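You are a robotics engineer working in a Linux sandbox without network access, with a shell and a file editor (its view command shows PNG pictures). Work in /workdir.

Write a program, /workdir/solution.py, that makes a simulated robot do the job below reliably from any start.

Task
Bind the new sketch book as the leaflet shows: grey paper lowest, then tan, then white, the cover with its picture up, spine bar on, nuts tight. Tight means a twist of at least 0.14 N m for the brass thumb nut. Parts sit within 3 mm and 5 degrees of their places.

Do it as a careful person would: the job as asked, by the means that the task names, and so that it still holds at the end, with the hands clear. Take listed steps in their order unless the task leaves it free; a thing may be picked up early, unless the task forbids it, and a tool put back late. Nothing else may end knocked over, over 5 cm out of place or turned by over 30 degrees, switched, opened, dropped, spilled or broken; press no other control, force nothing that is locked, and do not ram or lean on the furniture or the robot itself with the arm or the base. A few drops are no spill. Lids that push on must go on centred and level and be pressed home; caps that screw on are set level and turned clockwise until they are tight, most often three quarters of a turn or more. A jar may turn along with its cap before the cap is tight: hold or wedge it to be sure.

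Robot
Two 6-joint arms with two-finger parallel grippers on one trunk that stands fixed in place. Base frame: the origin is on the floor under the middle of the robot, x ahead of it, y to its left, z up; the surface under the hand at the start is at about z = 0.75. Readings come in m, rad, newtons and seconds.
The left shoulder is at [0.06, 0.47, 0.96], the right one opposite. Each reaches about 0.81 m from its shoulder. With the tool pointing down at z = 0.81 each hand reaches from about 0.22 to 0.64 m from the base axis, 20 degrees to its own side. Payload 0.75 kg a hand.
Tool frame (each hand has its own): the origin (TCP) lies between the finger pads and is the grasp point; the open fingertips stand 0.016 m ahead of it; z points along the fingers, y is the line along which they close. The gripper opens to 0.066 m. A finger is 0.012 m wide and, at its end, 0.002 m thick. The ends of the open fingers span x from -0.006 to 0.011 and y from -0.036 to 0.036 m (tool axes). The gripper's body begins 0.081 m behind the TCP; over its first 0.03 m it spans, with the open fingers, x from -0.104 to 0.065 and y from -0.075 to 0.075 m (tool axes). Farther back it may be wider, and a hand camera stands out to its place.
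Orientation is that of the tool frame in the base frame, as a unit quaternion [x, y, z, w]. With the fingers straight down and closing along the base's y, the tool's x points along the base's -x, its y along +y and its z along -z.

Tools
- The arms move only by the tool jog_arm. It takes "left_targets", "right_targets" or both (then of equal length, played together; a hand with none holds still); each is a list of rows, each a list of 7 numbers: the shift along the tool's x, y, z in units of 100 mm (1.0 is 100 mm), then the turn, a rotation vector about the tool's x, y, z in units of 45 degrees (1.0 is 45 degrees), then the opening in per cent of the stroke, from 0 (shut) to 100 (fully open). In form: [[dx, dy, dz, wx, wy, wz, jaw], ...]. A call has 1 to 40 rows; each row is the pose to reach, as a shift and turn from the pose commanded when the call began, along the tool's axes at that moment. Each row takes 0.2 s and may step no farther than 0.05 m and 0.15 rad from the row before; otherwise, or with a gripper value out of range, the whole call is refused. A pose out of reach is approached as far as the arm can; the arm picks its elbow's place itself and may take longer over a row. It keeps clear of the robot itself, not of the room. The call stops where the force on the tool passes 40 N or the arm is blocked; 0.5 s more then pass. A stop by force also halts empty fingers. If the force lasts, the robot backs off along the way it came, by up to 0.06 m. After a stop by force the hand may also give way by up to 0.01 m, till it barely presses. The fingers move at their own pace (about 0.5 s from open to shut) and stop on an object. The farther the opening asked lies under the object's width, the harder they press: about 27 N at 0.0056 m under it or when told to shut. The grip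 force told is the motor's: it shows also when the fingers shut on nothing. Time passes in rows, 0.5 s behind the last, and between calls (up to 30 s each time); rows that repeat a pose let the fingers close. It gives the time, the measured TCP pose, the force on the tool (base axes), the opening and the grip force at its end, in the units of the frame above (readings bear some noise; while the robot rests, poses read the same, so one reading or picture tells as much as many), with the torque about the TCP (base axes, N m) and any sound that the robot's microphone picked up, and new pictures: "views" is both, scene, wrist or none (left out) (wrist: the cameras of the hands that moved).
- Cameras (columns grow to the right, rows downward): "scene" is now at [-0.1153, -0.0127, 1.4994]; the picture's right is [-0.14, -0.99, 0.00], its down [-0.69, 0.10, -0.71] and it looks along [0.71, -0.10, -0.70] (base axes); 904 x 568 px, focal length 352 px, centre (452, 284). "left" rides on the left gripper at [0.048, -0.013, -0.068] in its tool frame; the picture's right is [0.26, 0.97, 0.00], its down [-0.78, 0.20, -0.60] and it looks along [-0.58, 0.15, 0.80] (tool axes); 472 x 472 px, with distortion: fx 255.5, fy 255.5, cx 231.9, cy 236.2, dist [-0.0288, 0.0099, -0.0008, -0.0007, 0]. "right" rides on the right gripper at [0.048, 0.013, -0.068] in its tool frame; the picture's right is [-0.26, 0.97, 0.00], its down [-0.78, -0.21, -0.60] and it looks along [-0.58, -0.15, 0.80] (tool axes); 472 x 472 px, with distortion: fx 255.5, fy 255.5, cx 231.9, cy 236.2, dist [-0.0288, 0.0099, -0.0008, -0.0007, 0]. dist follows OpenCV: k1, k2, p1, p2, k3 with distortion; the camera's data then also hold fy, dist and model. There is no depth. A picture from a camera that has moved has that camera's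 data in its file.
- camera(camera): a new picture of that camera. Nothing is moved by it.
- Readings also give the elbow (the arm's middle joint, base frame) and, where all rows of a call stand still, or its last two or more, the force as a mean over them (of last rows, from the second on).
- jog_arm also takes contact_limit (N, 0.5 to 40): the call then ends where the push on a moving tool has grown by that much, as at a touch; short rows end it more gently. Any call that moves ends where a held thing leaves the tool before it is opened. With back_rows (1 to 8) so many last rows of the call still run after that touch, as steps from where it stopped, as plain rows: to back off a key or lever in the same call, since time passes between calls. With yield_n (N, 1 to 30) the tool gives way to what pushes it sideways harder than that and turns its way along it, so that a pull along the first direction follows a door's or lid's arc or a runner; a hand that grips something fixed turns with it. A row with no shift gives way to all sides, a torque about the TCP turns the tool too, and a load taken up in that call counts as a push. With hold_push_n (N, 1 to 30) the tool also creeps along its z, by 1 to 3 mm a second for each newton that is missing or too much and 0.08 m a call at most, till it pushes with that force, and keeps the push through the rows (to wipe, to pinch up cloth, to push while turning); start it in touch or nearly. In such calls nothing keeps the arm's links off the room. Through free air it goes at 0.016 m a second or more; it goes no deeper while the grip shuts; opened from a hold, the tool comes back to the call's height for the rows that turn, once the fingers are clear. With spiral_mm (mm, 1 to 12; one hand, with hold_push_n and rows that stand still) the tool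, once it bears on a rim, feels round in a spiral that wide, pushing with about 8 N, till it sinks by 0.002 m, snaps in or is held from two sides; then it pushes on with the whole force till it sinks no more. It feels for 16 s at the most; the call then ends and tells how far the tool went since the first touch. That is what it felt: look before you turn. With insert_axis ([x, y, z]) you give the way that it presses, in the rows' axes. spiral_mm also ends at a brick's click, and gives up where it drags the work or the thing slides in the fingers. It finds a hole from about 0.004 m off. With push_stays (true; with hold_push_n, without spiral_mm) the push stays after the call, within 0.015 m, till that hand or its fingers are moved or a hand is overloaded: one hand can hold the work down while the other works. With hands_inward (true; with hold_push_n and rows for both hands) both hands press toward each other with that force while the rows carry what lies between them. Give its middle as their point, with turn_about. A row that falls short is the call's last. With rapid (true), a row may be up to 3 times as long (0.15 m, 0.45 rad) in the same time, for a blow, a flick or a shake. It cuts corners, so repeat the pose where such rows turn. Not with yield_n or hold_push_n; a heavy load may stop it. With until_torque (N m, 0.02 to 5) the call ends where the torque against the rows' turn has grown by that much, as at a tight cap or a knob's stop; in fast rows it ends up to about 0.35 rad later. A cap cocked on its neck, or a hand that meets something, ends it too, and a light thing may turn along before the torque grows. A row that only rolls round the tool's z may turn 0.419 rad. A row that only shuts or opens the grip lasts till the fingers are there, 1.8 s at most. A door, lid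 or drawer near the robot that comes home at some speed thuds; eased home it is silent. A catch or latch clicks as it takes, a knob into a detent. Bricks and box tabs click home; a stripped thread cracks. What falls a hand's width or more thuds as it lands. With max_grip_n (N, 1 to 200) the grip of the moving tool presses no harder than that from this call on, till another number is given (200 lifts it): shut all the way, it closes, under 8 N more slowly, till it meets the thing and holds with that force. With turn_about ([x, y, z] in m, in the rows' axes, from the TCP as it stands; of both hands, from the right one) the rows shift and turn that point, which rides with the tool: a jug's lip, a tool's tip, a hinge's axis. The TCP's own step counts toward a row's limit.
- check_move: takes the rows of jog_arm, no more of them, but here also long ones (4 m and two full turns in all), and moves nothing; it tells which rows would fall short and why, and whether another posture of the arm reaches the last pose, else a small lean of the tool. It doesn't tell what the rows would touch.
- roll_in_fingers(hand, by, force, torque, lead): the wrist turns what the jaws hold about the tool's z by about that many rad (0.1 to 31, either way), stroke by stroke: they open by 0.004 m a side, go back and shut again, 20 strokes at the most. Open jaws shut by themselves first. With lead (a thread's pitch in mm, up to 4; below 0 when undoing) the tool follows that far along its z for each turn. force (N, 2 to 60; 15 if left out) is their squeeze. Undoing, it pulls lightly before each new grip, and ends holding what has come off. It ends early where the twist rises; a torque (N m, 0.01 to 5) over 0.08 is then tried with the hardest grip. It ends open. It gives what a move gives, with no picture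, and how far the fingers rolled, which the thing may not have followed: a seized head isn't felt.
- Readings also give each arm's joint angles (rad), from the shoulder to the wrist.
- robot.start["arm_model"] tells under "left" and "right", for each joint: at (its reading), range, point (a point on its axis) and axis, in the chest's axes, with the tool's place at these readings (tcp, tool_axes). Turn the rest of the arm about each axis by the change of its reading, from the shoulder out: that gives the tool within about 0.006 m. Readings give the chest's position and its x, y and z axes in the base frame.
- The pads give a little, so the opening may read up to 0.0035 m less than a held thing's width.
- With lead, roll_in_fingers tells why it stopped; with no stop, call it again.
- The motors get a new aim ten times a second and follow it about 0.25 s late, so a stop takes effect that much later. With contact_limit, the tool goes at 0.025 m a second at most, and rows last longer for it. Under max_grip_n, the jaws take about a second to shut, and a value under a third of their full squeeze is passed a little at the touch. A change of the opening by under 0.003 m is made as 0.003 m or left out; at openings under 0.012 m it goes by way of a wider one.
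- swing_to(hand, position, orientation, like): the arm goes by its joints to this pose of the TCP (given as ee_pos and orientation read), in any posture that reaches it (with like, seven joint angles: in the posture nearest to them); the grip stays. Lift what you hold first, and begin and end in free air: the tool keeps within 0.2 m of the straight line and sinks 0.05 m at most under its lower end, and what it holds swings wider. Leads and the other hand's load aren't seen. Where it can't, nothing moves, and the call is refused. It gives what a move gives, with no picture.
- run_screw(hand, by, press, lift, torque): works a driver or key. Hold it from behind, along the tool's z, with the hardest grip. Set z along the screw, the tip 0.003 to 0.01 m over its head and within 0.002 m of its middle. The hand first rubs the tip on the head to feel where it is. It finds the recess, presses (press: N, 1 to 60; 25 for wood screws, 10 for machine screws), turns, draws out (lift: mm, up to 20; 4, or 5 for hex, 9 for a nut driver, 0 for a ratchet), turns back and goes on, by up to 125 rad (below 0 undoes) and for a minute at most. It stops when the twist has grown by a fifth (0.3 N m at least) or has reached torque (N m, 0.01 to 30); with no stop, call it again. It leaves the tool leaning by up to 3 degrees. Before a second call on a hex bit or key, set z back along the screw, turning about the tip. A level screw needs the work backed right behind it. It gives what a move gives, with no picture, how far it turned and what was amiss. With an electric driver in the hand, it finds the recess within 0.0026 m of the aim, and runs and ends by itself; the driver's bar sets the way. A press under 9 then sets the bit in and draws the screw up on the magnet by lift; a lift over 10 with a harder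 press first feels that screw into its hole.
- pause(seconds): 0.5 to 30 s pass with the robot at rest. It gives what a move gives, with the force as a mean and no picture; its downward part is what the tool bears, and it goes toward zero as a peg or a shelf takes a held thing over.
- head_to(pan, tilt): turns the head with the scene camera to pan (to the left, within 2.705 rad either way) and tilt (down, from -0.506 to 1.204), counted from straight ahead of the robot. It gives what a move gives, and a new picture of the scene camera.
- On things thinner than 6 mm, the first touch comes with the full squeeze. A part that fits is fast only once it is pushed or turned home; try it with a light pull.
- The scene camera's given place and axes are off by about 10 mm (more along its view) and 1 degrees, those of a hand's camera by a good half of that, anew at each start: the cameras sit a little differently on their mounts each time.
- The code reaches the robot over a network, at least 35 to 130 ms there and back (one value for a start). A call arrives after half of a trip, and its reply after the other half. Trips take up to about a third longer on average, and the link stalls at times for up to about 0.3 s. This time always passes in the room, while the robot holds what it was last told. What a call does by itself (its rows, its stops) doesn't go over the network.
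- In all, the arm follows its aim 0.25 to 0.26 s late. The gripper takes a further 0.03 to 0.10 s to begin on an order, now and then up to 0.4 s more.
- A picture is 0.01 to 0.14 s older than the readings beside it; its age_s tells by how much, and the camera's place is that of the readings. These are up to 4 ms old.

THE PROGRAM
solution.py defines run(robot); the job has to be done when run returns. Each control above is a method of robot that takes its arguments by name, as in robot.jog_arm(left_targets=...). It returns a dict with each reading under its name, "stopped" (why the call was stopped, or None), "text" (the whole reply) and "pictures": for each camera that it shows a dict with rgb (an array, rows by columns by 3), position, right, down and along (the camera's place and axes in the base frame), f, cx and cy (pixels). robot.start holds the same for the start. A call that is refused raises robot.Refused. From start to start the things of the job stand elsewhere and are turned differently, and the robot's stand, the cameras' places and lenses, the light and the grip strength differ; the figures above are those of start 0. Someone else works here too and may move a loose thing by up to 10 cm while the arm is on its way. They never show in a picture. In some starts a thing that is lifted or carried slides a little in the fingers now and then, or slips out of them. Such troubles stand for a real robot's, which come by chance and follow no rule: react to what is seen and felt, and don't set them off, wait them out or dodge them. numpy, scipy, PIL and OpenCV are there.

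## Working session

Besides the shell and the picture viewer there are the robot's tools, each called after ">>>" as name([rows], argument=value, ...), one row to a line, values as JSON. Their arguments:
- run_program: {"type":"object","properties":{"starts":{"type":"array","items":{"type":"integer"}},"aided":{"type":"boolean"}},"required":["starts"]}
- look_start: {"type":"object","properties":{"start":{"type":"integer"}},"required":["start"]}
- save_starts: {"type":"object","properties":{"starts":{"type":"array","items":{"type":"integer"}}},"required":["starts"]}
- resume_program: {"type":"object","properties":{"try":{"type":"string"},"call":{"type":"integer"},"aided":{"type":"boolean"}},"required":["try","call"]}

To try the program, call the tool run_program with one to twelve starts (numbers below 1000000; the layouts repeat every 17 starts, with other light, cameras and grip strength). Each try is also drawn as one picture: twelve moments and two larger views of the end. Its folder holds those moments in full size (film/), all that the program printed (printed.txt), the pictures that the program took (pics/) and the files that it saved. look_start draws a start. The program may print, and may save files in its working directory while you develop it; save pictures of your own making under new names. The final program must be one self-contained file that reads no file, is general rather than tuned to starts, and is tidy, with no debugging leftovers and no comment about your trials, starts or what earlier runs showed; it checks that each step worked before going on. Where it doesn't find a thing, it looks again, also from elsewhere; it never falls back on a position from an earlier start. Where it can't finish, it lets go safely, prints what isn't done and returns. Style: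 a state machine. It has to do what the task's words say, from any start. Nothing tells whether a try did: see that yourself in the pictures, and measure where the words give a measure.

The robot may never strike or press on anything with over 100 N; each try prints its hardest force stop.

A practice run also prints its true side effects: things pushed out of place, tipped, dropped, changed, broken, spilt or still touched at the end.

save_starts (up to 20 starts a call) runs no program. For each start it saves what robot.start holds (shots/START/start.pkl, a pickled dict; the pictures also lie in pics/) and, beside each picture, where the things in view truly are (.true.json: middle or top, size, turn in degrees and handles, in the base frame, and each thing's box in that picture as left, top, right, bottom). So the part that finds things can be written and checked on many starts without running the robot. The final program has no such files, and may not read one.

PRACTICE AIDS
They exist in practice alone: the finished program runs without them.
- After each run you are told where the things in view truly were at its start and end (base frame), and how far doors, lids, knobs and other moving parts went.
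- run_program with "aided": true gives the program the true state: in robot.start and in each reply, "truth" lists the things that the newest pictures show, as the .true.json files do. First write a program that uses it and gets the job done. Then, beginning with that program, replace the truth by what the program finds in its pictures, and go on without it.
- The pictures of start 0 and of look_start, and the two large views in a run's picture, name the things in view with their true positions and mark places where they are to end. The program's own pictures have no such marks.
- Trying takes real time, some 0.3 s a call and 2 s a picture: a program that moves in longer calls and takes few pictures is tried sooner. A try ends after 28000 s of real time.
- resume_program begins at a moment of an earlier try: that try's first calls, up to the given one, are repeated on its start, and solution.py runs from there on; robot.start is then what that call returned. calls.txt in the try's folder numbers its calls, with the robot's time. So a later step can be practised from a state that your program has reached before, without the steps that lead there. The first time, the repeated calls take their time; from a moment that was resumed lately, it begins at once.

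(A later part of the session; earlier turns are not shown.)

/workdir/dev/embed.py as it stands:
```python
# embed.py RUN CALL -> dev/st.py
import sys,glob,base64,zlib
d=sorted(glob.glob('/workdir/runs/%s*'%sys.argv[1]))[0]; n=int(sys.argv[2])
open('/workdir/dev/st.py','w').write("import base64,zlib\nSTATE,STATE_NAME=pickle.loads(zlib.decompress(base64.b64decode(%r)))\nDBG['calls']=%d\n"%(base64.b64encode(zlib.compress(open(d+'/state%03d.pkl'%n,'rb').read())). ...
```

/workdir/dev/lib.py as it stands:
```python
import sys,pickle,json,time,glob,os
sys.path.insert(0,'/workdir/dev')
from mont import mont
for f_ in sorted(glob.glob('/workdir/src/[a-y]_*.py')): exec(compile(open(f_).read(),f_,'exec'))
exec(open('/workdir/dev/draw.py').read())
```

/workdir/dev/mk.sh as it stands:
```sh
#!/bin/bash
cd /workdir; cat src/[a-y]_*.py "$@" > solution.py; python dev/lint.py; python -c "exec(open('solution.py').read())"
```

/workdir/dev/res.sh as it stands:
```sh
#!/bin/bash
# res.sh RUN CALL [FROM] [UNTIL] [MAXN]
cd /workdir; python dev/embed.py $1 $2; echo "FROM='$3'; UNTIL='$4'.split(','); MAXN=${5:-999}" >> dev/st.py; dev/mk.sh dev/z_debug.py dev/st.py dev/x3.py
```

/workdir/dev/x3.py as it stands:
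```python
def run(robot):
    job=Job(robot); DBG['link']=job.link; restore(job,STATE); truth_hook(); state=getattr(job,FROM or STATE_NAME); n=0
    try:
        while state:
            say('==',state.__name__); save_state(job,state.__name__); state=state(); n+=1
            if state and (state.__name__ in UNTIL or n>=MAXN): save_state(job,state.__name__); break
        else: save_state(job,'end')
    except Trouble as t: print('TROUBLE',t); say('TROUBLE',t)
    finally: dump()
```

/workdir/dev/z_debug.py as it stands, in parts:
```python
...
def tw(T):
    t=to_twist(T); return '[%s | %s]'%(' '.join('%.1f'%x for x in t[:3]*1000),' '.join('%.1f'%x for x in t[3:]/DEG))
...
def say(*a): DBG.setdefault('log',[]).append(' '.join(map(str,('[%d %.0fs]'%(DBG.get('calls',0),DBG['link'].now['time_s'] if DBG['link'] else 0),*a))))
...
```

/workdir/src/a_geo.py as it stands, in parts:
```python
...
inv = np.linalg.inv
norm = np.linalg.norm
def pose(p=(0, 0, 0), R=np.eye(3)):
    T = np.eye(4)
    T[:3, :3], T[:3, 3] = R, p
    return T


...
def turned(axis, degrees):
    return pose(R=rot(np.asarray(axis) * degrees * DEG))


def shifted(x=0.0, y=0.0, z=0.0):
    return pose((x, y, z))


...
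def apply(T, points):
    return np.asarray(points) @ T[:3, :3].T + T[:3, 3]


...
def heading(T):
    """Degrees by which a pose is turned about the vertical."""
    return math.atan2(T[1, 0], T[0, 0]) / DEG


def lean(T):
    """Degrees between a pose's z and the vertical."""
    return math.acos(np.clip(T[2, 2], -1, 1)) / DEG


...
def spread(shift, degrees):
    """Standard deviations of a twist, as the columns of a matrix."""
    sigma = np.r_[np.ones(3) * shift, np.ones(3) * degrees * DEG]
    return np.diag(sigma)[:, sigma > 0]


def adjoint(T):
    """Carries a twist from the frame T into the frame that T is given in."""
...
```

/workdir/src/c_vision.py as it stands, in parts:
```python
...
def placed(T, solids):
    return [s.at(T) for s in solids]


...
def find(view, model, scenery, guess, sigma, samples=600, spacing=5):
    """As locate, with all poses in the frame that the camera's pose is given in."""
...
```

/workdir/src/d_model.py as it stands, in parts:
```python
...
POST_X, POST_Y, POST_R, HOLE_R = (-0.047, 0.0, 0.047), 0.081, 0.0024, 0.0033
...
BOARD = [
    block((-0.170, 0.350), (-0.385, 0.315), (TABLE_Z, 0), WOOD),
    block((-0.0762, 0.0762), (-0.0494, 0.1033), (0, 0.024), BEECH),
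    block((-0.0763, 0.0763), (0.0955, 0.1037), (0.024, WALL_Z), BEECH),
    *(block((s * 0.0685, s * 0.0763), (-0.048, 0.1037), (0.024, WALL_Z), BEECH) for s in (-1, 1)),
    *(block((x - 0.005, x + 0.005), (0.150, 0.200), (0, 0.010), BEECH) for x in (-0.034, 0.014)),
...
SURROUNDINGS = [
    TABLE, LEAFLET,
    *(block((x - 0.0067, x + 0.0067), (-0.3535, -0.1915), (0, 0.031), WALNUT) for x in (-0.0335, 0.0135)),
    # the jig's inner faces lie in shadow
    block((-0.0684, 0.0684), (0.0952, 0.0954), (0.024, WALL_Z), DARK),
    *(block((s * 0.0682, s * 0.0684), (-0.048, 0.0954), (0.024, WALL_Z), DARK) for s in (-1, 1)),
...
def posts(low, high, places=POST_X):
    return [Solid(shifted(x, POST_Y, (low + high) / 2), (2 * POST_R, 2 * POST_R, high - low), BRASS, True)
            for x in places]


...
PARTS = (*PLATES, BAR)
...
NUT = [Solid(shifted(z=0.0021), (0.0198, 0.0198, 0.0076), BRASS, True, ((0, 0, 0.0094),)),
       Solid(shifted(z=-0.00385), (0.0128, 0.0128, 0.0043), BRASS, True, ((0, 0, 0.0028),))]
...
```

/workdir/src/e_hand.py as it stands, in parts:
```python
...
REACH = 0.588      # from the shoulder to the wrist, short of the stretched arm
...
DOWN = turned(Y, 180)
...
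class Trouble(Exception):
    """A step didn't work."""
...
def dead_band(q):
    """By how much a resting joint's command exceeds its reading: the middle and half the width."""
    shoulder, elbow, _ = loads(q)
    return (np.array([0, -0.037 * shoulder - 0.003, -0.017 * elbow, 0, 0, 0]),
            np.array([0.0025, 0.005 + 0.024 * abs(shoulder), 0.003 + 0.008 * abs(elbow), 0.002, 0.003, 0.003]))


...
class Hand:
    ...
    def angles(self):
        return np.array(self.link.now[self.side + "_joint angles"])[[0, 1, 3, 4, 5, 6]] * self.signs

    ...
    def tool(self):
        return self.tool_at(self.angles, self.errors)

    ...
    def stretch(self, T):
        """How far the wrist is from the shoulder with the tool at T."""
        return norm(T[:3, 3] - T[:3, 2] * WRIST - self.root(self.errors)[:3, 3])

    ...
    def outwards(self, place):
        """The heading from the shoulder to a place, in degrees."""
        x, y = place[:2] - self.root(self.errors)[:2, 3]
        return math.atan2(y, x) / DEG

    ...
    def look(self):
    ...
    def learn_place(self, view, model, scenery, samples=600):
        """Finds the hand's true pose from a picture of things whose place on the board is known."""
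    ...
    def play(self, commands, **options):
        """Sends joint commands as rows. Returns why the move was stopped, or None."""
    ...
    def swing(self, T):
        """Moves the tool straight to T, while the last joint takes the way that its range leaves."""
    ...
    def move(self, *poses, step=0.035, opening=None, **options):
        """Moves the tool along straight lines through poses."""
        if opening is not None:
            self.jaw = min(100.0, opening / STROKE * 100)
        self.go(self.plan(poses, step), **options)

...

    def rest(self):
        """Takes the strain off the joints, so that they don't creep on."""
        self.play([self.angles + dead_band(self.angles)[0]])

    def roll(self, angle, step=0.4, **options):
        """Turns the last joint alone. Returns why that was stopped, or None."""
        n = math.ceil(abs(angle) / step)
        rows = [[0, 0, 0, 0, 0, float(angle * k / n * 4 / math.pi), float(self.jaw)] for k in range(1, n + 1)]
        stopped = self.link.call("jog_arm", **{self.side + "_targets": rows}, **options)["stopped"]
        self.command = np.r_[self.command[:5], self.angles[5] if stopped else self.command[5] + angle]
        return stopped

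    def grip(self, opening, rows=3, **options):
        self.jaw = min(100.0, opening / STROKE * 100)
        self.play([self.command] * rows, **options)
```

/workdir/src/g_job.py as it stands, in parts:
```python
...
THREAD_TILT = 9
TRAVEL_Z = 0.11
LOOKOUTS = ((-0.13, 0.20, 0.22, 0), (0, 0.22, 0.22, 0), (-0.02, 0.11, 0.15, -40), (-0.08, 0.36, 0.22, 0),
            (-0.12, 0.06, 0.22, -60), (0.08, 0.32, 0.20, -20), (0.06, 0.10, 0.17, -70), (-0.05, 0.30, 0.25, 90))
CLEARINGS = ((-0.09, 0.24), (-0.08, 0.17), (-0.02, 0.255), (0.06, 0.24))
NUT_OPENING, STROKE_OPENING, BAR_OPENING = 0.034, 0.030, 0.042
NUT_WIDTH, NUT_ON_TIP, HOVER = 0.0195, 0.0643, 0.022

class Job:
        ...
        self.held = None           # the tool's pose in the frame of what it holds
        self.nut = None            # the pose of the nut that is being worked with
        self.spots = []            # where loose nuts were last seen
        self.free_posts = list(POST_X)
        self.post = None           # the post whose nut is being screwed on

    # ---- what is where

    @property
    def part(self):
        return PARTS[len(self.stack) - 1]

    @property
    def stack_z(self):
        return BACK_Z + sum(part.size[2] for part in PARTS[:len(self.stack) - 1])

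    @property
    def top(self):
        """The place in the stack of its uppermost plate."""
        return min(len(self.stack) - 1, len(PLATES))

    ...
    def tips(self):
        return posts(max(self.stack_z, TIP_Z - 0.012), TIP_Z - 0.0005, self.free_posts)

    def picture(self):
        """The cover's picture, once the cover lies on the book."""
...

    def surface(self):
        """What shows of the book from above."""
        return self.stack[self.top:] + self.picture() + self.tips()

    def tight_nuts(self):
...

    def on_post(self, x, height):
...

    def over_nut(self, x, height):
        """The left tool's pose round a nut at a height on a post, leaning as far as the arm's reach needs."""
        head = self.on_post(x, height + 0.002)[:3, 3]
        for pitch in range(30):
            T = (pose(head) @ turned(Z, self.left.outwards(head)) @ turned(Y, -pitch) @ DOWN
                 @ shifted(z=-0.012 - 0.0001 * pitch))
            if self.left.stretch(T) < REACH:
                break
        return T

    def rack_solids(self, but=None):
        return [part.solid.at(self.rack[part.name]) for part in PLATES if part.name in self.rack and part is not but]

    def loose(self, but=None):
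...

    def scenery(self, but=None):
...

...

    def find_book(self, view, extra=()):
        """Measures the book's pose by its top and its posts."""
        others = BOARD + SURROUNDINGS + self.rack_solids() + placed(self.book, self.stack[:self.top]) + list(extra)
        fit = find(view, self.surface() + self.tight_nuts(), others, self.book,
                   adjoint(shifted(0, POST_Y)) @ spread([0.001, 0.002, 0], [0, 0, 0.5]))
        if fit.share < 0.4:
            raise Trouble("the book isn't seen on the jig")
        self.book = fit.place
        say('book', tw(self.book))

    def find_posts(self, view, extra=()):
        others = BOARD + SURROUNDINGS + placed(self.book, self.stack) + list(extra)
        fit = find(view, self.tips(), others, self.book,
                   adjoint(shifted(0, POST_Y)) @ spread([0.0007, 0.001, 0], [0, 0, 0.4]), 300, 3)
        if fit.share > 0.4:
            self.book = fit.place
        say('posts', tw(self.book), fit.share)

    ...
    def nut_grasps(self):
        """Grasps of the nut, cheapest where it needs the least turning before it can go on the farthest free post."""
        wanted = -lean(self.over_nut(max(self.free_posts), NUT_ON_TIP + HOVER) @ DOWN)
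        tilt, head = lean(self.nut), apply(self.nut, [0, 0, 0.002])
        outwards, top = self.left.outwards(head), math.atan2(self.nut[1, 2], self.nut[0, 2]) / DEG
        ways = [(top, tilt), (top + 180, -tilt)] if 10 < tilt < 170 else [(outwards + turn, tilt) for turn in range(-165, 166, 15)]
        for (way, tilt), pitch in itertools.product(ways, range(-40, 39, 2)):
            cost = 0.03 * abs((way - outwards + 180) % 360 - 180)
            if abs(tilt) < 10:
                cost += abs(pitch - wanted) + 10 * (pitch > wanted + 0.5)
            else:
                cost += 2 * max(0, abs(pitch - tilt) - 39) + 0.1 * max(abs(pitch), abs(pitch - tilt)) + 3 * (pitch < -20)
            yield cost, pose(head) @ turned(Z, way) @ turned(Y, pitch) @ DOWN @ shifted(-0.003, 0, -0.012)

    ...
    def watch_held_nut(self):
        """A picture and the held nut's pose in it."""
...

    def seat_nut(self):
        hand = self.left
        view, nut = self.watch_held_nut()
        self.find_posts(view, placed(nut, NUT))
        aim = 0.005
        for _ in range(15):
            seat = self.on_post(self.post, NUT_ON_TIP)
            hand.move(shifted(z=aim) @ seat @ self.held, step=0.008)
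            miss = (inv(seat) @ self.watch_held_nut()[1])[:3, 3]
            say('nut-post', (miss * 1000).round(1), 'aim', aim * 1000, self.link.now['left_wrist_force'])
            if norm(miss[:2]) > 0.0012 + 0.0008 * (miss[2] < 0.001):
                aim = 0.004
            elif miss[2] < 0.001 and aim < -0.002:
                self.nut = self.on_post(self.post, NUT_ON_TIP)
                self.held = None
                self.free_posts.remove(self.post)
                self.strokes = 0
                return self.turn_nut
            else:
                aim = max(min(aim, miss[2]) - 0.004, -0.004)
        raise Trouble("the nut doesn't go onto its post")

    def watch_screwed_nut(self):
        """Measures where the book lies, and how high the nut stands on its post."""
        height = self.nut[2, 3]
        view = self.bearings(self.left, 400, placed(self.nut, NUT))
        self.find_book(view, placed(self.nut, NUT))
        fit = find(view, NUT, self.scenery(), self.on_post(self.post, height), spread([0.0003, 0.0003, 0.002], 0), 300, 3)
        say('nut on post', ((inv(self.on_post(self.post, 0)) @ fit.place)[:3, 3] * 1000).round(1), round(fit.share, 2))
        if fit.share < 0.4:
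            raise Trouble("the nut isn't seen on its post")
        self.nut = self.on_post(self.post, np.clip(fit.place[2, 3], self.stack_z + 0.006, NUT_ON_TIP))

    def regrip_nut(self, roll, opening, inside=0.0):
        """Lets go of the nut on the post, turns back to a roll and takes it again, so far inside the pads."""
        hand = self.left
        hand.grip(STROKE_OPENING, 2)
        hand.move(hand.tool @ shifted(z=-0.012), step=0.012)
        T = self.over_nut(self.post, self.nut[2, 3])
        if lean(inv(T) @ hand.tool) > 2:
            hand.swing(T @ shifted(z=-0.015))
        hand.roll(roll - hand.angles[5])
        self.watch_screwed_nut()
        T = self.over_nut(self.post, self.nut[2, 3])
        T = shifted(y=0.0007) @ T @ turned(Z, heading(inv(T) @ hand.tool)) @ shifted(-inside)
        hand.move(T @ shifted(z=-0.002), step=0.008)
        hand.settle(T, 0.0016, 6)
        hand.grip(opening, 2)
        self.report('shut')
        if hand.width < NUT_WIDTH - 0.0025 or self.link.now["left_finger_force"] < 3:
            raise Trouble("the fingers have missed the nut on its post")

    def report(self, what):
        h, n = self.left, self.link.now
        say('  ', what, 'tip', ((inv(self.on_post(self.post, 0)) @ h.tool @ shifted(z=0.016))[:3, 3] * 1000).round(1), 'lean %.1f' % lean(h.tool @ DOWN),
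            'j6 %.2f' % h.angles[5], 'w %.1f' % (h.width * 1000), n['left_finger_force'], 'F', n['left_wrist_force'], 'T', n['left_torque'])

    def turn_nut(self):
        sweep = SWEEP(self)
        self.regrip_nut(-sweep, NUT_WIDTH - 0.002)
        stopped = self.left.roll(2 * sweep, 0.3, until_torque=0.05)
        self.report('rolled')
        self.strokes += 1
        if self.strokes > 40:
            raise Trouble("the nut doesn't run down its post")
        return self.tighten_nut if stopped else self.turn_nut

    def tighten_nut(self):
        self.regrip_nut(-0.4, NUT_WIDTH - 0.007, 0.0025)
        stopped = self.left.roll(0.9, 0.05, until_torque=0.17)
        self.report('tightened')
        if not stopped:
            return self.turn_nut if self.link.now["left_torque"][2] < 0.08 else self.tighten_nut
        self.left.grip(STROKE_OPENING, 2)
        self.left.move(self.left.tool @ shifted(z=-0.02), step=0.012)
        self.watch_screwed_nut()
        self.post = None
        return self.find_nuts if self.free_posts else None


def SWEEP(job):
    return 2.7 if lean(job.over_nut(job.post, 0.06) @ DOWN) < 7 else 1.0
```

View /workdir/v/a.png

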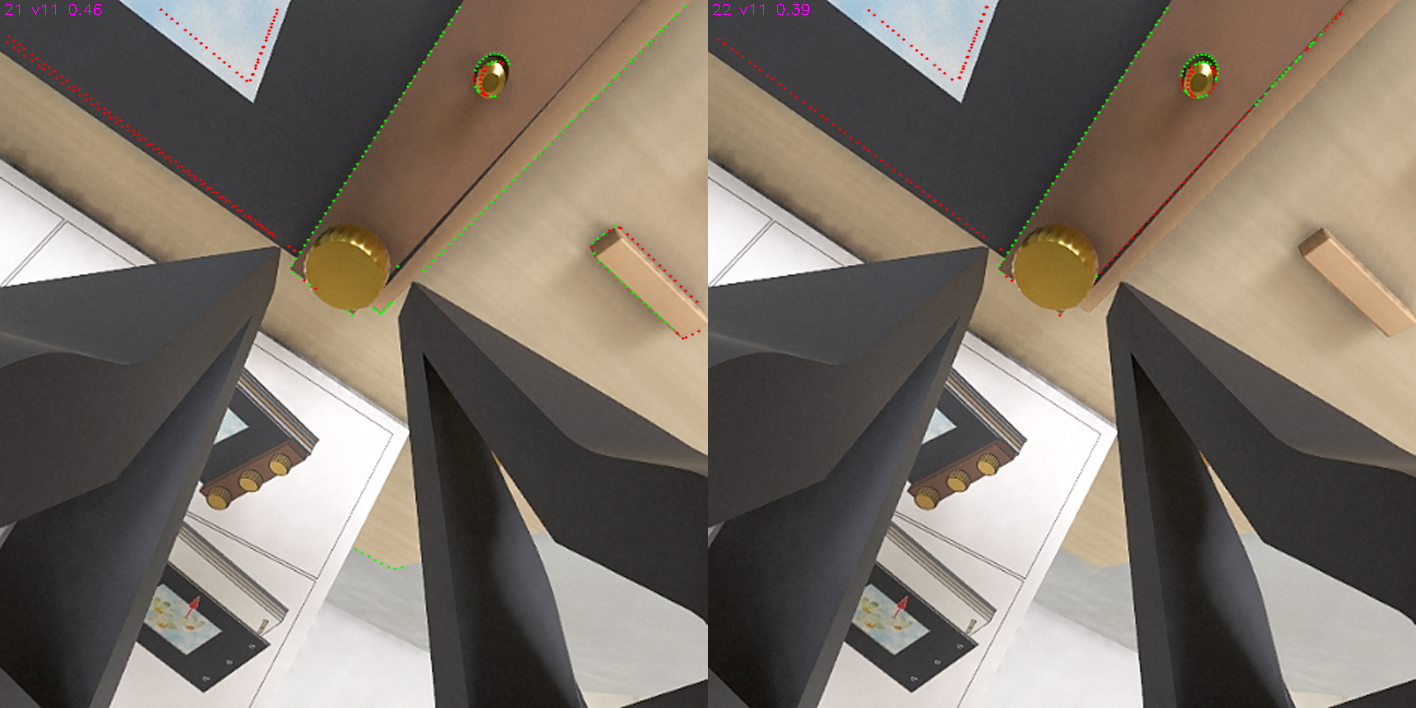

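```bash
cd /workdir; python - <<'EOF'
s=open('src/g_job.py').read()
a=s.index("    @property\n    def top(self):"); b=s.index("    @property\n    def carrier")
s=s[:a]+s[b:]
s=s.replace('''        """What shows of the book from above."""
        return self.stack[self.top:] + self.picture() + self.tips()''','''        """What shows of the book from above and doesn't swivel on the posts unseen."""
        return self.stack[-1:] + self.tips() + (self.tight_nuts() if len(self.stack) > len(PARTS) else self.picture())''')
a=s.index("    def find_book(self"); b=s.index("    def find_posts")
s=s[:a]+'''    def find_book(self, view, extra=()):
        """Measures the book's pose by its top and its posts. The jig lets it slide along y only."""
        others = BOARD + SURROUNDINGS + self.rack_solids() + placed(self.book, self.stack[:-1]) + list(extra)
        fits = []
        for doubt, samples in (([0.001, 0.002, 0], 600), ([0.003, 0.015, 0], 3000)):
            fits.append(find(view, self.surface(), others, self.book,
                             adjoint(shifted(0, POST_Y)) @ spread(doubt, [0, 0, 0.5]), samples))
            if fits[-1].share > 0.6:
                break
        fit = max(fits, key=lambda fit: fit.merit)
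        if fit.share < 0.35:
            raise Trouble("the book isn't seen on the jig")
        self.book = fit.place
        say('book', tw(self.book), round(fit.share, 2))

'''+s[b:]
a=s.index("    def seat_nut(self"); b=s.index("    def watch_screwed_nut")
s=s[:a]+'''    def seat_nut(self):
        hand = self.left
        view, nut = self.watch_held_nut()
        self.find_posts(view, placed(nut, NUT))
        aim = 0.008
        for _ in range(10):
            hand.move(self.on_post(self.post, NUT_ON_TIP + aim) @ self.held, step=0.008)
            miss = (inv(self.on_post(self.post, NUT_ON_TIP)) @ self.watch_held_nut()[1])[:3, 3]
            say('nut-post', (miss * 1000).round(1), 'aim', aim * 1000, self.link.now['left_wrist_force'])
            if aim < 0 and miss[2] < 0.0012 and norm(miss[:2]) < 0.002:
                self.nut, self.held, self.strokes = self.on_post(self.post, NUT_ON_TIP), None, 0
                self.free_posts.remove(self.post)
                return self.turn_nut
            aim = -0.002 if norm(miss[:2]) < (0.004 if miss[2] < 0.003 else 0.0015) else 0.008
        raise Trouble("the nut doesn't go onto its post")

'''+s[b:]
s=s.replace("< 7 else 1.0","< 7 else 2.7")
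open('src/g_job.py','w').write(s)
EOF
dev/res.sh 024 182 turn_nut find_nuts 10
```

```text
(no output)
```

>>> resume_program(try="024_start2", call=182, aided=true)

```text
start 2: the program ran to its end; ended at 380 s after 103 calls; force stops 0; side effects: none; picture: runs/025_start2/film.png
truly, at the start (base frame, m): back cover with posts middle [0.525, 0.005, 0.804], turned -90.0 degrees; grey paper block middle [0.515, -0.245, 0.86], turned 165.0 degrees; tan paper block middle [0.515, -0.335, 0.86], turned 140.0 degrees; white paper block middle [0.515, -0.2, 0.86], turned 149.0 degrees; front cover with daisies middle [0.515, -0.288, 0.863], turned 90.0 degrees; spine bar middle [0.515, 0.18, 0.776], turned -90.0 degrees; brass thumb nut middle [0.56, 0.352, 0.756], turned 87.0 degrees; brass thumb nut middle [0.664, 0.227, 0.769], turned 48.0 degrees; brass thumb nut middle [0.408, 0.152, 0.769], turned 110.0 degrees; binding drawing board middle [0.615, -0.03, 0.773], turned -90.0 degrees; daisy card set middle [0.64, -0.707, 0.759], turned -93.0 degrees
truly, at the end (base frame, m): back cover with posts middle [0.526, 0.002, 0.804], turned -90.0 degrees; grey paper block middle [0.526, 0.003, 0.792], turned -90.0 degrees; tan paper block middle [0.525, 0.003, 0.797], turned -90.0 degrees; white paper block middle [0.526, 0.003, 0.802], turned -90.0 degrees; front cover with daisies middle [0.525, 0.002, 0.806], turned -90.0 degrees; spine bar middle [0.526, 0.084, 0.811], turned -90.0 degrees; brass thumb nut middle [0.56, 0.352, 0.756], turned 87.0 degrees; brass thumb nut middle [0.664, 0.227, 0.769], turned 48.0 degrees; brass thumb nut middle [0.573, 0.083, 0.823], turned -165.0 degrees; binding drawing board middle [0.615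, -0.03, 0.773], turned -90.0 degrees; leaflet middle [0.772, -0.03, 0.895], turned -90.0 degrees; daisy card set middle [0.64, -0.707, 0.759], turned -93.0 degrees; red paint tin middle [0.74, -0.707, 0.76], turned -87.0 degrees
```

```bash
cd /workdir; grep -v '^    fit' runs/025_start2/log.txt | grep -v TEXT | cut -c1-200
```

```text
[182 223s] == turn_nut
[186 228s]      truth back[0.526, 0.004, 0.804] y-90.0 t0 bras[0.573, 0.085, 0.826] y127.0 t0
[186 228s] book [-0.7 -0.6 -0.0 | 0.0 0.0 -0.5] 0.8
[186 228s] nut on post [ 0.9  0.3 64.5] 0.72
[193 234s]    shut tip [ 1.2  0.7 63.8] lean 16.3 j6 -2.70 w 20.1 12.9 F [14.1, -10.0, 0.2] T [0.14, 0.12, -0.03]
[194 240s]    STOPPED jog_arm stopped in row 12 (left hand): the held thing left the tool; the commanded pose is now the measured one
[194 240s]    rolled tip [ 0.1 -1.7 72.2] lean 16.5 j6 0.60 w 17.3 0.2 F [3.2, -1.8, 0.3] T [0.03, 0.11, -0.01]
[194 240s] == tighten_nut
[198 243s]      truth back[0.526, 0.005, 0.804] y-90.0 t0 bras[0.573, 0.086, 0.826] y-32.0 t0
[198 243s] book [-0.2 -0.4 -0.0 | 0.0 0.0 -0.4] 0.72
[198 243s] nut on post [-0.2  0.5 64. ] 0.61
[206 251s]    shut tip [ 2.8 -1.1 65.4] lean 16.0 j6 -0.38 w 19.0 32.6 F [-1.0, -0.2, -0.8] T [0.04, -0.08, 0.03]
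[207 256s]    tightened tip [ 1.9 -3.  67.3] lean 16.2 j6 0.51 w 18.7 33.2 F [-0.3, -1.2, -4.1] T [-0.16, 0.14, 0.1]
[207 256s] == tighten_nut
[211 260s]      truth back[0.526, 0.005, 0.804] y-90.0 t0 bras[0.573, 0.086, 0.826] y-84.0 t0
[211 260s] book [1.2 -1.0 -0.0 | 0.0 0.0 -0.1] 0.47
[211 260s] nut on post [-0.1  0.5 65.3] 0.52
[216 265s]    shut tip [ 2.5 -0.7 63.9] lean 16.0 j6 -0.38 w 19.0 33.1 F [1.3, 0.8, 0.4] T [0.0, -0.22, 0.06]
[217 272s]    tightened tip [ 1.8 -3.3 71.1] lean 16.4 j6 0.50 w 19.0 33.0 F [8.9, -8.5, 1.2] T [-0.08, 0.55, 0.04]
[217 272s] == turn_nut
[221 277s]      truth back[0.526, 0.006, 0.804] y-90.0 t0 bras[0.573, 0.087, 0.826] y-135.0 t0
[221 277s] book [1.2 -0.8 -0.0 | 0.0 0.0 -0.1] 0.76
[221 277s] nut on post [-0.3  0.1 66. ] 0.77
[224 281s]    shut tip [ 1.3 -0.8 63.9] lean 16.0 j6 -2.69 w 19.4 9.5 F [-0.6, 0.5, 3.6] T [-0.01, 0.23, 0.02]
[225 286s]    rolled tip [ 0.7 -1.9 60.6] lean 15.9 j6 2.70 w 19.4 9.4 F [3.3, -2.6, 1.8] T [0.02, 0.12, 0.01]
[225 286s] == turn_nut
[229 291s]      truth back[0.524, 0.004, 0.804] y-90.0 t0 bras[0.571, 0.085, 0.825] y-84.0 t0
[229 291s] book [-0.5 -0.8 -0.0 | 0.0 0.0 -0.2] 0.6
[229 291s] nut on post [-0.4 -0.2 64.3] 0.65
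[231 294s]    shut tip [ 0.8  0.2 64.3] lean 15.9 j6 -2.68 w 19.4 6.4 F [2.8, -2.8, 4.8] T [0.16, 0.12, 0.03]
[232 301s]    rolled tip [ 0.5  1.4 58.8] lean 15.7 j6 2.71 w 19.7 9.1 F [7.0, -5.0, 1.6] T [0.09, 0.16, 0.01]
[232 301s] == turn_nut
[236 307s]      truth back[0.525, 0.005, 0.804] y-89.0 t0 bras[0.571, 0.087, 0.824] y-34.0 t0
[236 307s] book [-0.3 0.0 -0.0 | 0.0 0.0 -0.0] 0.85
[236 307s] nut on post [-0.1  0.2 63.6] 0.69
[239 311s]    shut tip [ 0.7  0.3 62.3] lean 16.0 j6 -2.70 w 19.4 8.9 F [1.6, -1.0, 3.8] T [0.08, 0.2, 0.04]
[240 317s]    rolled tip [ 2.2 -0.1 63.1] lean 16.1 j6 2.69 w 19.4 8.9 F [-0.7, -0.4, 2.9] T [0.14, 0.19, 0.03]
[240 317s] == turn_nut
[244 322s]      truth back[0.526, 0.005, 0.804] y-90.0 t0 bras[0.573, 0.086, 0.824] y9.0 t0
[244 322s] book [0.8 -0.1 -0.0 | 0.0 0.0 -0.0] 0.83
[244 322s] nut on post [ 0.2  0.2 62.9] 0.72
[246 325s]    shut tip [ 1.8 -2.2 64. ] lean 16.5 j6 -2.70 w 19.0 6.1 F [-0.8, -0.8, 4.1] T [0.13, 0.07, -0.04]
[247 327s]    STOPPED jog_arm stopped in row 4 (left hand): the held thing left the tool; the commanded pose is now the measured one
[247 327s]    rolled tip [-3.9 -8.5 63.9] lean 16.2 j6 -1.61 w 17.3 0.9 F [-7.1, 4.5, -0.3] T [-0.12, -0.1, -0.06]
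[247 327s] == tighten_nut
[251 331s]      truth back[0.526, 0.005, 0.804] y-90.0 t0 bras[0.573, 0.086, 0.823] y-13.0 t0
[251 331s] book [0.7 -0.1 -0.0 | 0.0 0.0 -0.1] 0.86
[251 331s] nut on post [-0.4  0.4 60.1] 0.52
[258 338s]    shut tip [ 2.5 -0.3 58.8] lean 15.9 j6 -0.41 w 19.0 33.0 F [10.2, -8.1, 0.2] T [0.15, 0.09, 0.07]
[259 344s]    tightened tip [ 1.3 -1.6 60.4] lean 16.0 j6 0.48 w 19.0 33.7 F [11.7, -9.5, -0.3] T [0.07, 0.41, 0.05]
[259 344s] == turn_nut
[263 348s]      truth back[0.526, 0.005, 0.804] y-90.0 t0 bras[0.573, 0.086, 0.823] y-85.0 t0
[263 348s] book [0.8 -0.4 -0.0 | 0.0 0.0 -0.2] 0.8
[263 348s] nut on post [-0.1  0.  62.3] 0.81
[267 353s]    shut tip [ 0.6 -1.1 62.9] lean 16.2 j6 -2.68 w 19.0 8.8 F [12.8, -10.4, 0.2] T [0.15, 0.18, 0.01]
[268 356s]    STOPPED jog_arm stopped in row 5 (left hand): the held thing left the tool; the commanded pose is now the measured one
[268 356s]    rolled tip [-4.6 -3.3 64. ] lean 15.5 j6 -1.48 w 17.0 1.8 F [-7.3, 4.6, -0.6] T [-0.09, -0.12, 0.03]
[268 356s] == tighten_nut
[273 362s]      truth back[0.526, 0.005, 0.804] y-90.0 t0 bras[0.573, 0.086, 0.823] y-126.0 t0
[273 362s] book [0.4 -0.4 -0.0 | 0.0 0.0 -0.2] 0.58
[273 362s] nut on post [-0.1  0.2 63.4] 0.61
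[281 371s]    shut tip [ 2.4 -4.2 67. ] lean 16.4 j6 -0.37 w 18.7 32.6 F [11.1, -8.0, 0.3] T [0.17, 0.14, 0.01]
[282 377s]    STOPPED jog_arm stopped in row 17 (left hand): the held thing left the tool; the commanded pose is now the measured one
[282 377s]    tightened tip [ 1.8 -6.7 71.8] lean 16.7 j6 0.42 w 12.6 0.2 F [4.2, -2.8, 1.0] T [-0.02, 0.12, -0.01]
[285 379s]      truth back[0.526, 0.002, 0.804] y-90.0 t0 bras[0.573, 0.083, 0.823] y-165.0 t0
[285 379s] book [0.9 -0.3 -0.0 | 0.0 0.0 -0.0] 0.81
[285 379s] nut on post [-1.  -0.4 61.3] 0.63
```

```bash
cd /workdir; python - <<'EOF'
s=open('src/g_job.py').read()
a=s.index("    def over_nut(self"); b=s.index("    def rack_solids")
s=s[:a]+'''    def over_nut(self, x, height, tips=GRIP_Z):
        """The left tool's pose round a nut on a post, leaning as far as the arm's reach needs."""
        head = self.on_post(x, height + 0.002)[:3, 3]
        for pitch in range(30):
            T = (pose(head) @ turned(Z, self.left.outwards(head)) @ turned(Y, -pitch) @ DOWN
                 @ shifted(z=head[2] - tips - 0.016 - 0.0001 * pitch))
            if self.left.stretch(T) < REACH:
                break
        return T

'''+s[b:]
s=s.replace("NUT_WIDTH, NUT_ON_TIP, HOVER = 0.0195, 0.0643, 0.022","NUT_WIDTH, NUT_ON_TIP, GRIP_Z, HOVER = 0.0195, 0.0643, 0.058, 0.022")
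s=s.replace("self.over_nut(max(self.free_posts), NUT_ON_TIP + HOVER)","self.over_nut(max(self.free_posts), NUT_ON_TIP + HOVER, NUT_ON_TIP + HOVER)")
a=s.index("    def watch_screwed_nut"); b=s.index("    def report(self")
s=s[:a]+'''    def watch_screwed_nut(self):
        """Measures where the book lies, and how high the nut stands on its post."""
        hand, height = self.left, self.nut[2, 3]
        view = hand.look()
        say('placed', hand.learn_place(view, BOARD, SURROUNDINGS + self.loose() + placed(self.nut, NUT), 400))
        self.find_book(view, placed(self.nut, NUT))
        fit = find(view, NUT, self.scenery(), self.on_post(self.post, height), spread([0.0003, 0.0003, 0.002], 0), 300, 3)
        say('nut on post', ((inv(self.on_post(self.post, 0)) @ fit.place)[:3, 3] * 1000).round(1), round(fit.share, 2))
        if fit.share < 0.4:
            raise Trouble("the nut isn't seen on its post")
        self.nut = self.on_post(self.post, np.clip(fit.place[2, 3], self.stack_z + 0.006, NUT_ON_TIP))

    def leave_nut(self):
        self.left.grip(STROKE_OPENING, 2)
        self.left.move(self.left.tool @ shifted(z=self.left.tool[2, 3] - 0.085), step=0.012)

    def grip_nut(self, roll, opening, inside):
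        """Turns back to a roll and takes the nut on the post again, so far inside the pads."""
        hand = self.left
        T = self.over_nut(self.post, self.nut[2, 3], 0.070)
        if lean(inv(T) @ hand.tool) > 2:
            hand.swing(T)
        hand.roll(roll - hand.angles[5])
        self.watch_screwed_nut()
        T = self.over_nut(self.post, self.nut[2, 3])
        hand.lower(shifted(y=0.0007) @ T @ turned(Z, heading(inv(T) @ hand.tool)) @ shifted(-inside), 0.0015)
        self.report('low')
        hand.grip(opening, 2)
        hand.bear_down()
        self.report('shut')

    def holds_nut(self):
        return abs(self.left.width - NUT_WIDTH) < 0.002 and self.link.now["left_finger_force"] > 3

'''+s[b:]
a=s.index("    def turn_nut")
s=s[:a]+'''    def turn_nut(self):
        self.grip_nut(-SWEEP, NUT_WIDTH - 0.0027, 0.001)
        snug = self.holds_nut() and self.left.roll(2 * SWEEP, 0.3, until_torque=0.07) and self.holds_nut()
        self.report('rolled')
        self.leave_nut()
        self.strokes += 1
        if self.strokes > 25:
            raise Trouble("the nut doesn't run down its post")
        return self.tighten_nut if snug or self.strokes > 7 else self.turn_nut

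    def tighten_nut(self):
        self.grip_nut(-0.45, NUT_WIDTH - 0.007, 0.003)
        tight = self.holds_nut() and self.left.roll(0.9, 0.05, until_torque=0.18) and self.holds_nut()
        self.report('tightened')
        twist = np.dot(self.link.now["left_torque"], -self.left.tool[:3, 2])
        self.leave_nut()
        if not tight:
            return self.turn_nut if twist < 0.1 else self.tighten_nut
        self.watch_screwed_nut()
        self.post = None
        return self.find_nuts if self.free_posts else None
'''
s=s.replace("""                self.free_posts.remove(self.post)
                return self.turn_nut""","""                self.free_posts.remove(self.post)
                self.leave_nut()
                return self.turn_nut""")
s=s.replace("TRAVEL_Z = 0.11\n","TRAVEL_Z = 0.11\nSWEEP = 2.7\n")
open('src/g_job.py','w').write(s)
s=open('src/e_hand.py').read()
s=s.replace('''    def rest(self):
        """Takes the strain off the joints, so that they don't creep on."""
        self.play([self.angles + dead_band(self.angles)[0]])
''','''    def lower(self, T, within, tries=4):
        """Comes down to T and corrects the pose sideways, but never upwards."""
        for _ in range(tries):
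            self.move(shifted(z=np.clip(self.tool[2, 3] - T[2, 3], -0.002, 0)) @ T, step=0.008)
            miss = (self.tool - T)[:3, 3]
            if norm(miss[:2]) < within and -0.004 < miss[2] < 0.002:
                return

    def bear_down(self):
        """Lets the shoulder press down lightly, so that the hand doesn't creep upwards."""
        command = self.command.copy()
        command[1] = self.angles[1] + sum(dead_band(self.angles))[1] + 0.006
        self.play([command])
''')
open('src/e_hand.py','w').write(s)
EOF
dev/res.sh 025 186 turn_nut find_nuts 12 2>&1 | tail -1; ls runs/025_start2/state*
```

```text
UNDEFINED STATE_NAME in run
runs/025_start2/state182.pkl
runs/025_start2/state194.pkl
runs/025_start2/state207.pkl
runs/025_start2/state217.pkl
runs/025_start2/state225.pkl
runs/025_start2/state232.pkl
runs/025_start2/state240.pkl
runs/025_start2/state247.pkl
runs/025_start2/state259.pkl
runs/025_start2/state268.pkl
runs/025_start2/state285.pkl
```

```bash
cd /workdir; dev/res.sh 024 169 seat_nut find_nuts 16
```

```text
(no output)
```

>>> resume_program(try="024_start2", call=169, aided=true)

```text
start 2: the program ran to its end; ended at 276 s after 36 calls; force stops 0; side effects: none; picture: runs/026_start2/film.png
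truly, at the start (base frame, m): back cover with posts middle [0.525, 0.005, 0.804], turned -90.0 degrees; grey paper block middle [0.515, -0.245, 0.86], turned 165.0 degrees; tan paper block middle [0.515, -0.335, 0.86], turned 140.0 degrees; white paper block middle [0.515, -0.2, 0.86], turned 149.0 degrees; front cover with daisies middle [0.515, -0.288, 0.863], turned 90.0 degrees; spine bar middle [0.515, 0.18, 0.776], turned -90.0 degrees; brass thumb nut middle [0.56, 0.352, 0.756], turned 87.0 degrees; brass thumb nut middle [0.664, 0.227, 0.769], turned 48.0 degrees; brass thumb nut middle [0.408, 0.152, 0.769], turned 110.0 degrees; binding drawing board middle [0.615, -0.03, 0.773], turned -90.0 degrees; daisy card set middle [0.64, -0.707, 0.759], turned -93.0 degrees
truly, at the end (base frame, m): back cover with posts middle [0.524, 0.006, 0.804], turned -90.0 degrees; grey paper block middle [0.524, 0.008, 0.792], turned -90.0 degrees; tan paper block middle [0.523, 0.008, 0.797], turned -91.0 degrees; white paper block middle [0.523, 0.008, 0.802], turned -91.0 degrees; front cover with daisies middle [0.524, 0.007, 0.806], turned -90.0 degrees; spine bar middle [0.525, 0.088, 0.811], turned -90.0 degrees; brass thumb nut middle [0.56, 0.352, 0.756], turned 87.0 degrees; brass thumb nut middle [0.571, 0.087, 0.824], turned -83.0 degrees; binding drawing board middle [0.615, -0.03, 0.773], turned -90.0 degrees; leaflet middle [0.772, -0.03, 0.895], turned -90.0 degrees; daisy card set middle [0.64, -0.707, 0.759], turned -93.0 degrees; red paint tin middle [0.74, -0.707, 0.76], turned -87.0 degrees
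TROUBLE the nut isn't seen on its post
```

```bash
cd /workdir; grep -v '^    fit' runs/026_start2/log.txt | grep -v -e TEXT -e placed | cut -c1-200
```

```text
[169 215s] == seat_nut
[170 215s]      truth back[0.525, 0.005, 0.804] y-90.0 t0 bras[0.575, 0.087, 0.849] y116.0 t0
[170 215s]    slid [-0.1 0.6 -0.0 | -0.0 0.0 0.0] 0.69
[170 215s] posts [0.1 -0.2 0.0 | 0.0 0.0 -0.5] 0.6530612244897959
[172 217s]      truth back[0.525, 0.005, 0.804] y-90.0 t0 bras[0.574, 0.085, 0.829] y116.0 t1
[172 217s]    slid [0.1 0.3 0.1 | 0.0 0.0 -0.0] 0.75
[172 217s] nut-post [0.2 0.4 2.9] aim 8.0 [3.0, -1.3, 2.0]
[174 218s]      truth back[0.525, 0.006, 0.804] y-90.0 t0 bras[0.572, 0.086, 0.826] y124.0 t0
[174 218s]    slid [-1.0 1.0 -0.2 | -0.0 0.0 -0.0] 0.75
[174 218s] nut-post [-1.4  0.9  0.4] aim -2.0 [12.4, -9.1, 1.4]
[176 220s] == turn_nut
[178 223s]      truth back[0.525, 0.006, 0.804] y-90.0 t0 bras[0.572, 0.086, 0.826] y124.0 t0
[178 223s] book [0.8 1.6 0.0 | 0.0 0.0 -0.4] 0.82
[178 223s] nut on post [-0.8 -1.1 64.6] 0.6
[179 224s]    low tip [ 1.6  0.9 61.3] lean 16.0 j6 -2.69 w 29.9 0.0 F [12.4, -8.8, -1.4] T [0.14, 0.11, 0.03]
[181 226s]    shut tip [ 0.8 -1.  61.4] lean 16.5 j6 -2.68 w 20.1 13.1 F [4.3, -4.4, 8.0] T [-0.03, 0.18, -0.07]
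[182 234s]    rolled tip [ 0.2 -2.2 55.4] lean 16.2 j6 2.71 w 19.0 9.8 F [-3.9, 1.6, -0.1] T [-0.09, -0.17, 0.02]
[184 237s] == turn_nut
[186 240s]      truth back[0.525, 0.006, 0.804] y-90.0 t0 bras[0.572, 0.087, 0.826] y-172.0 t0
[186 240s] book [0.6 1.8 0.0 | 0.0 0.0 -0.2] 0.86
[186 240s] nut on post [-1.2 -1.1 64.7] 0.69
[188 243s]    low tip [ 1.4 -0.4 60.5] lean 16.4 j6 -2.69 w 30.3 0.1 F [-10.9, 8.6, -0.6] T [0.1, 0.18, 0.03]
[190 244s]    shut tip [ 2.  -2.5 60.1] lean 16.4 j6 -2.69 w 19.4 12.5 F [-4.1, 3.6, 7.7] T [0.09, 0.08, -0.05]
[191 252s]    rolled tip [ 1.6 -3.  54.2] lean 16.0 j6 2.71 w 19.4 12.5 F [0.6, 0.0, 5.2] T [0.11, -0.01, 0.04]
[193 255s] == turn_nut
[195 258s]      truth back[0.526, 0.006, 0.804] y-90.0 t0 bras[0.573, 0.087, 0.825] y-126.0 t0
[195 258s] book [1.5 2.1 0.0 | 0.0 0.0 -0.2] 0.52
[195 258s] nut on post [-0.9 -1.2 63.6] 0.57
[198 261s]    low tip [-0.1  0.9 56.5] lean 15.8 j6 -2.68 w 30.3 0.0 F [14.5, -10.2, -1.9] T [0.09, 0.1, 0.03]
[200 263s]    shut tip [-0.3  1.  57.2] lean 16.0 j6 -2.68 w 19.7 13.0 F [2.6, -1.2, 8.0] T [0.01, 0.23, -0.02]
[201 270s]    rolled tip [-0.8 -2.3 56.5] lean 16.1 j6 2.71 w 19.4 12.1 F [4.4, -4.9, 4.2] T [0.04, 0.16, 0.06]
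[203 273s] == turn_nut
[205 276s]      truth back[0.524, 0.006, 0.804] y-90.0 t0 bras[0.571, 0.087, 0.824] y-83.0 t0
[205 276s] book [4.6 2.0 0.0 | 0.0 0.0 -0.2] 0.9
[205 276s] nut on post [ 0.   0.1 64.3] 0.08
[205 276s] TROUBLE the nut isn't seen on its post
```

```bash
cd /workdir; grep -e '^    fit' -e placed runs/026_start2/log.txt | tail -18 | cut -c1-150; N=$(grep -c '^    fit' runs/026_start2/log.txt); python dev/show.py 026 3 1.1 $((N-7))-$((N-2))
```

```text
    fit 6 v3 l 2 solids share 0.75 n 75 cost 1.0 moved [-1.0 1.0 -0.2 | -0.0 0.0 -0.0]
    fit 7 v4 l 7 solids share 0.82 n 113 cost 7.0 moved [-0.2 -2.0 -0.6 | 0.2 0.0 -0.0]
[178 223s] placed True
    fit 8 v4 l 3 solids share 0.82 n 26 cost 1.2 moved [0.7 1.8 0.0 | -0.0 0.0 0.1]
    fit 9 v4 l 2 solids share 0.60 n 115 cost 21.7 moved [-0.8 -1.1 0.3 | 0.0 0.0 -0.0]
    fit 10 v5 l 7 solids share 0.66 n 115 cost 2.4 moved [-0.7 -0.9 0.4 | 0.0 -0.0 0.0]
[186 240s] placed True
    fit 11 v5 l 3 solids share 0.86 n 41 cost 0.3 moved [-0.2 0.2 0.0 | 0.0 0.0 0.2]
    fit 12 v5 l 2 solids share 0.69 n 134 cost 29.2 moved [-1.2 -1.1 0.4 | 0.0 0.0 0.0]
    fit 13 v6 l 7 solids share 0.67 n 107 cost 0.6 moved [-0.0 -0.4 0.3 | -0.1 -0.0 0.1]
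[195 258s] placed True
    fit 14 v6 l 3 solids share 0.52 n 30 cost 0.7 moved [0.9 0.3 0.0 | 0.0 0.0 0.0]
    fit 15 v6 l 3 solids share 0.52 n 30 cost 0.1 moved [0.9 0.3 0.0 | -0.0 0.0 -0.0]
    fit 16 v6 l 2 solids share 0.57 n 108 cost 25.1 moved [-0.9 -1.2 -0.7 | -0.0 -0.0 -0.0]
    fit 17 v7 l 7 solids share 0.80 n 117 cost 0.9 moved [-0.2 -0.7 0.5 | 0.0 0.0 0.0]
[205 276s] placed True
    fit 18 v7 l 3 solids share 0.90 n 53 cost 8.9 moved [3.1 -0.0 -0.0 | -0.0 -0.0 0.1]
    fit 19 v7 l 2 solids share 0.08 n 14 cost 0.3 moved [0.0 0.1 0.7 | 0.0 0.0 -0.0]
```

View /workdir/v/a.png

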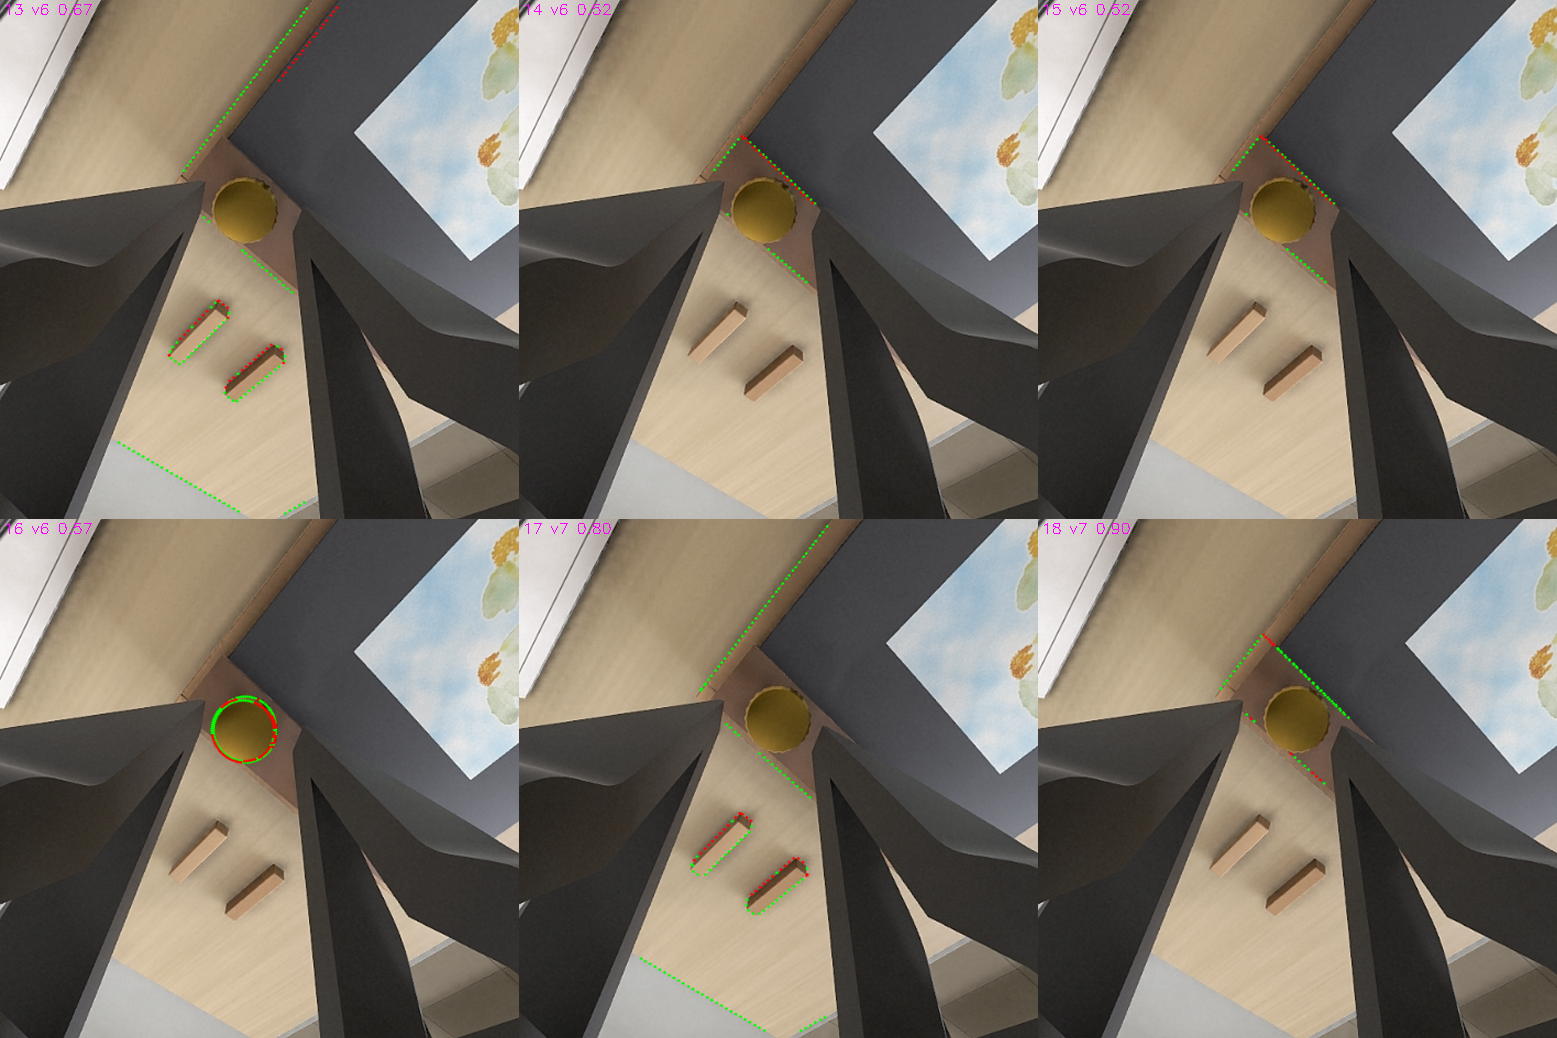

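```bash
cd /workdir; python - <<'EOF'
s=open('src/g_job.py').read()
a=s.index("    def over_nut(self"); b=s.index("    def rack_solids")
s=s[:a]+'''    def over_nut(self, nut, tips):
        """The left tool's pose round a nut with its tips at a height, leaning as far as the arm's reach needs."""
        head = apply(nut, [0, 0, 0.002])
        for pitch in range(30):
            T = (pose(head) @ turned(Z, self.left.outwards(head)) @ turned(Y, -pitch) @ DOWN
                 @ shifted(z=head[2] - tips - 0.016 - 0.0001 * pitch))
            if self.left.stretch(T) < REACH:
                break
        return T

'''+s[b:]
s=s.replace("self.over_nut(max(self.free_posts), NUT_ON_TIP + HOVER, NUT_ON_TIP + HOVER)","self.over_nut(self.on_post(max(self.free_posts), NUT_ON_TIP + HOVER), NUT_ON_TIP + HOVER)")
s=s.replace("self.over_nut(self.post, self.nut[2, 3], 0.070)","self.over_nut(self.nut, 0.070)").replace("self.over_nut(self.post, self.nut[2, 3])","self.over_nut(self.nut, GRIP_Z)")
a=s.index("    def find_book(self"); b=s.index("    def find_posts")
s=s[:a]+'''    def find_book(self, view, extra=(), play=1.0):
        """Measures the book's pose by its top and its posts. But for some play, the jig lets it slide along y only."""
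        others = BOARD + SURROUNDINGS + self.rack_solids() + placed(self.book, self.stack[:-1]) + list(extra)
        fits = []
        for doubt, samples in ((0.002, 600), (0.015, 3000)):
            fits.append(find(view, self.surface(), others, self.book, adjoint(shifted(0, POST_Y))
                             @ spread([0.001 * play, doubt, 0], [0, 0, 0.5 * play]), samples))
            if fits[-1].share > 0.6:
                break
        fit = max(fits, key=lambda fit: fit.merit)
        if fit.share > 0.3:
            self.book = fit.place
        say('book', tw(self.book), round(fit.share, 2))

'''+s[b:]
a=s.index("    def watch_screwed_nut"); b=s.index("    def leave_nut")
s=s[:a]+'''    def watch_screwed_nut(self):
        """Measures where the book lies, and the nut on its post."""
        hand = self.left
        view = hand.look()
        say('placed', hand.learn_place(view, BOARD, SURROUNDINGS + self.loose() + placed(self.nut, NUT), 400))
        self.find_book(view, placed(self.nut, NUT), play=0)
        guess = self.on_post(self.post, self.nut[2, 3])
        fit = find(view, NUT, self.scenery(), guess, spread([0.0015, 0.0015, 0.001], 0), 600, 3)
        say('nut on post', (fit.place[:3, 3] * 1000).round(1), round(fit.share, 2))
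        if fit.share < 0.4:
            raise Trouble("the nut isn't seen on its post")
        self.nut = fit.place

'''+s[b:]
open('src/g_job.py','w').write(s)
EOF
dev/res.sh 026 203 turn_nut find_nuts 12
```

```text
(no output)
```

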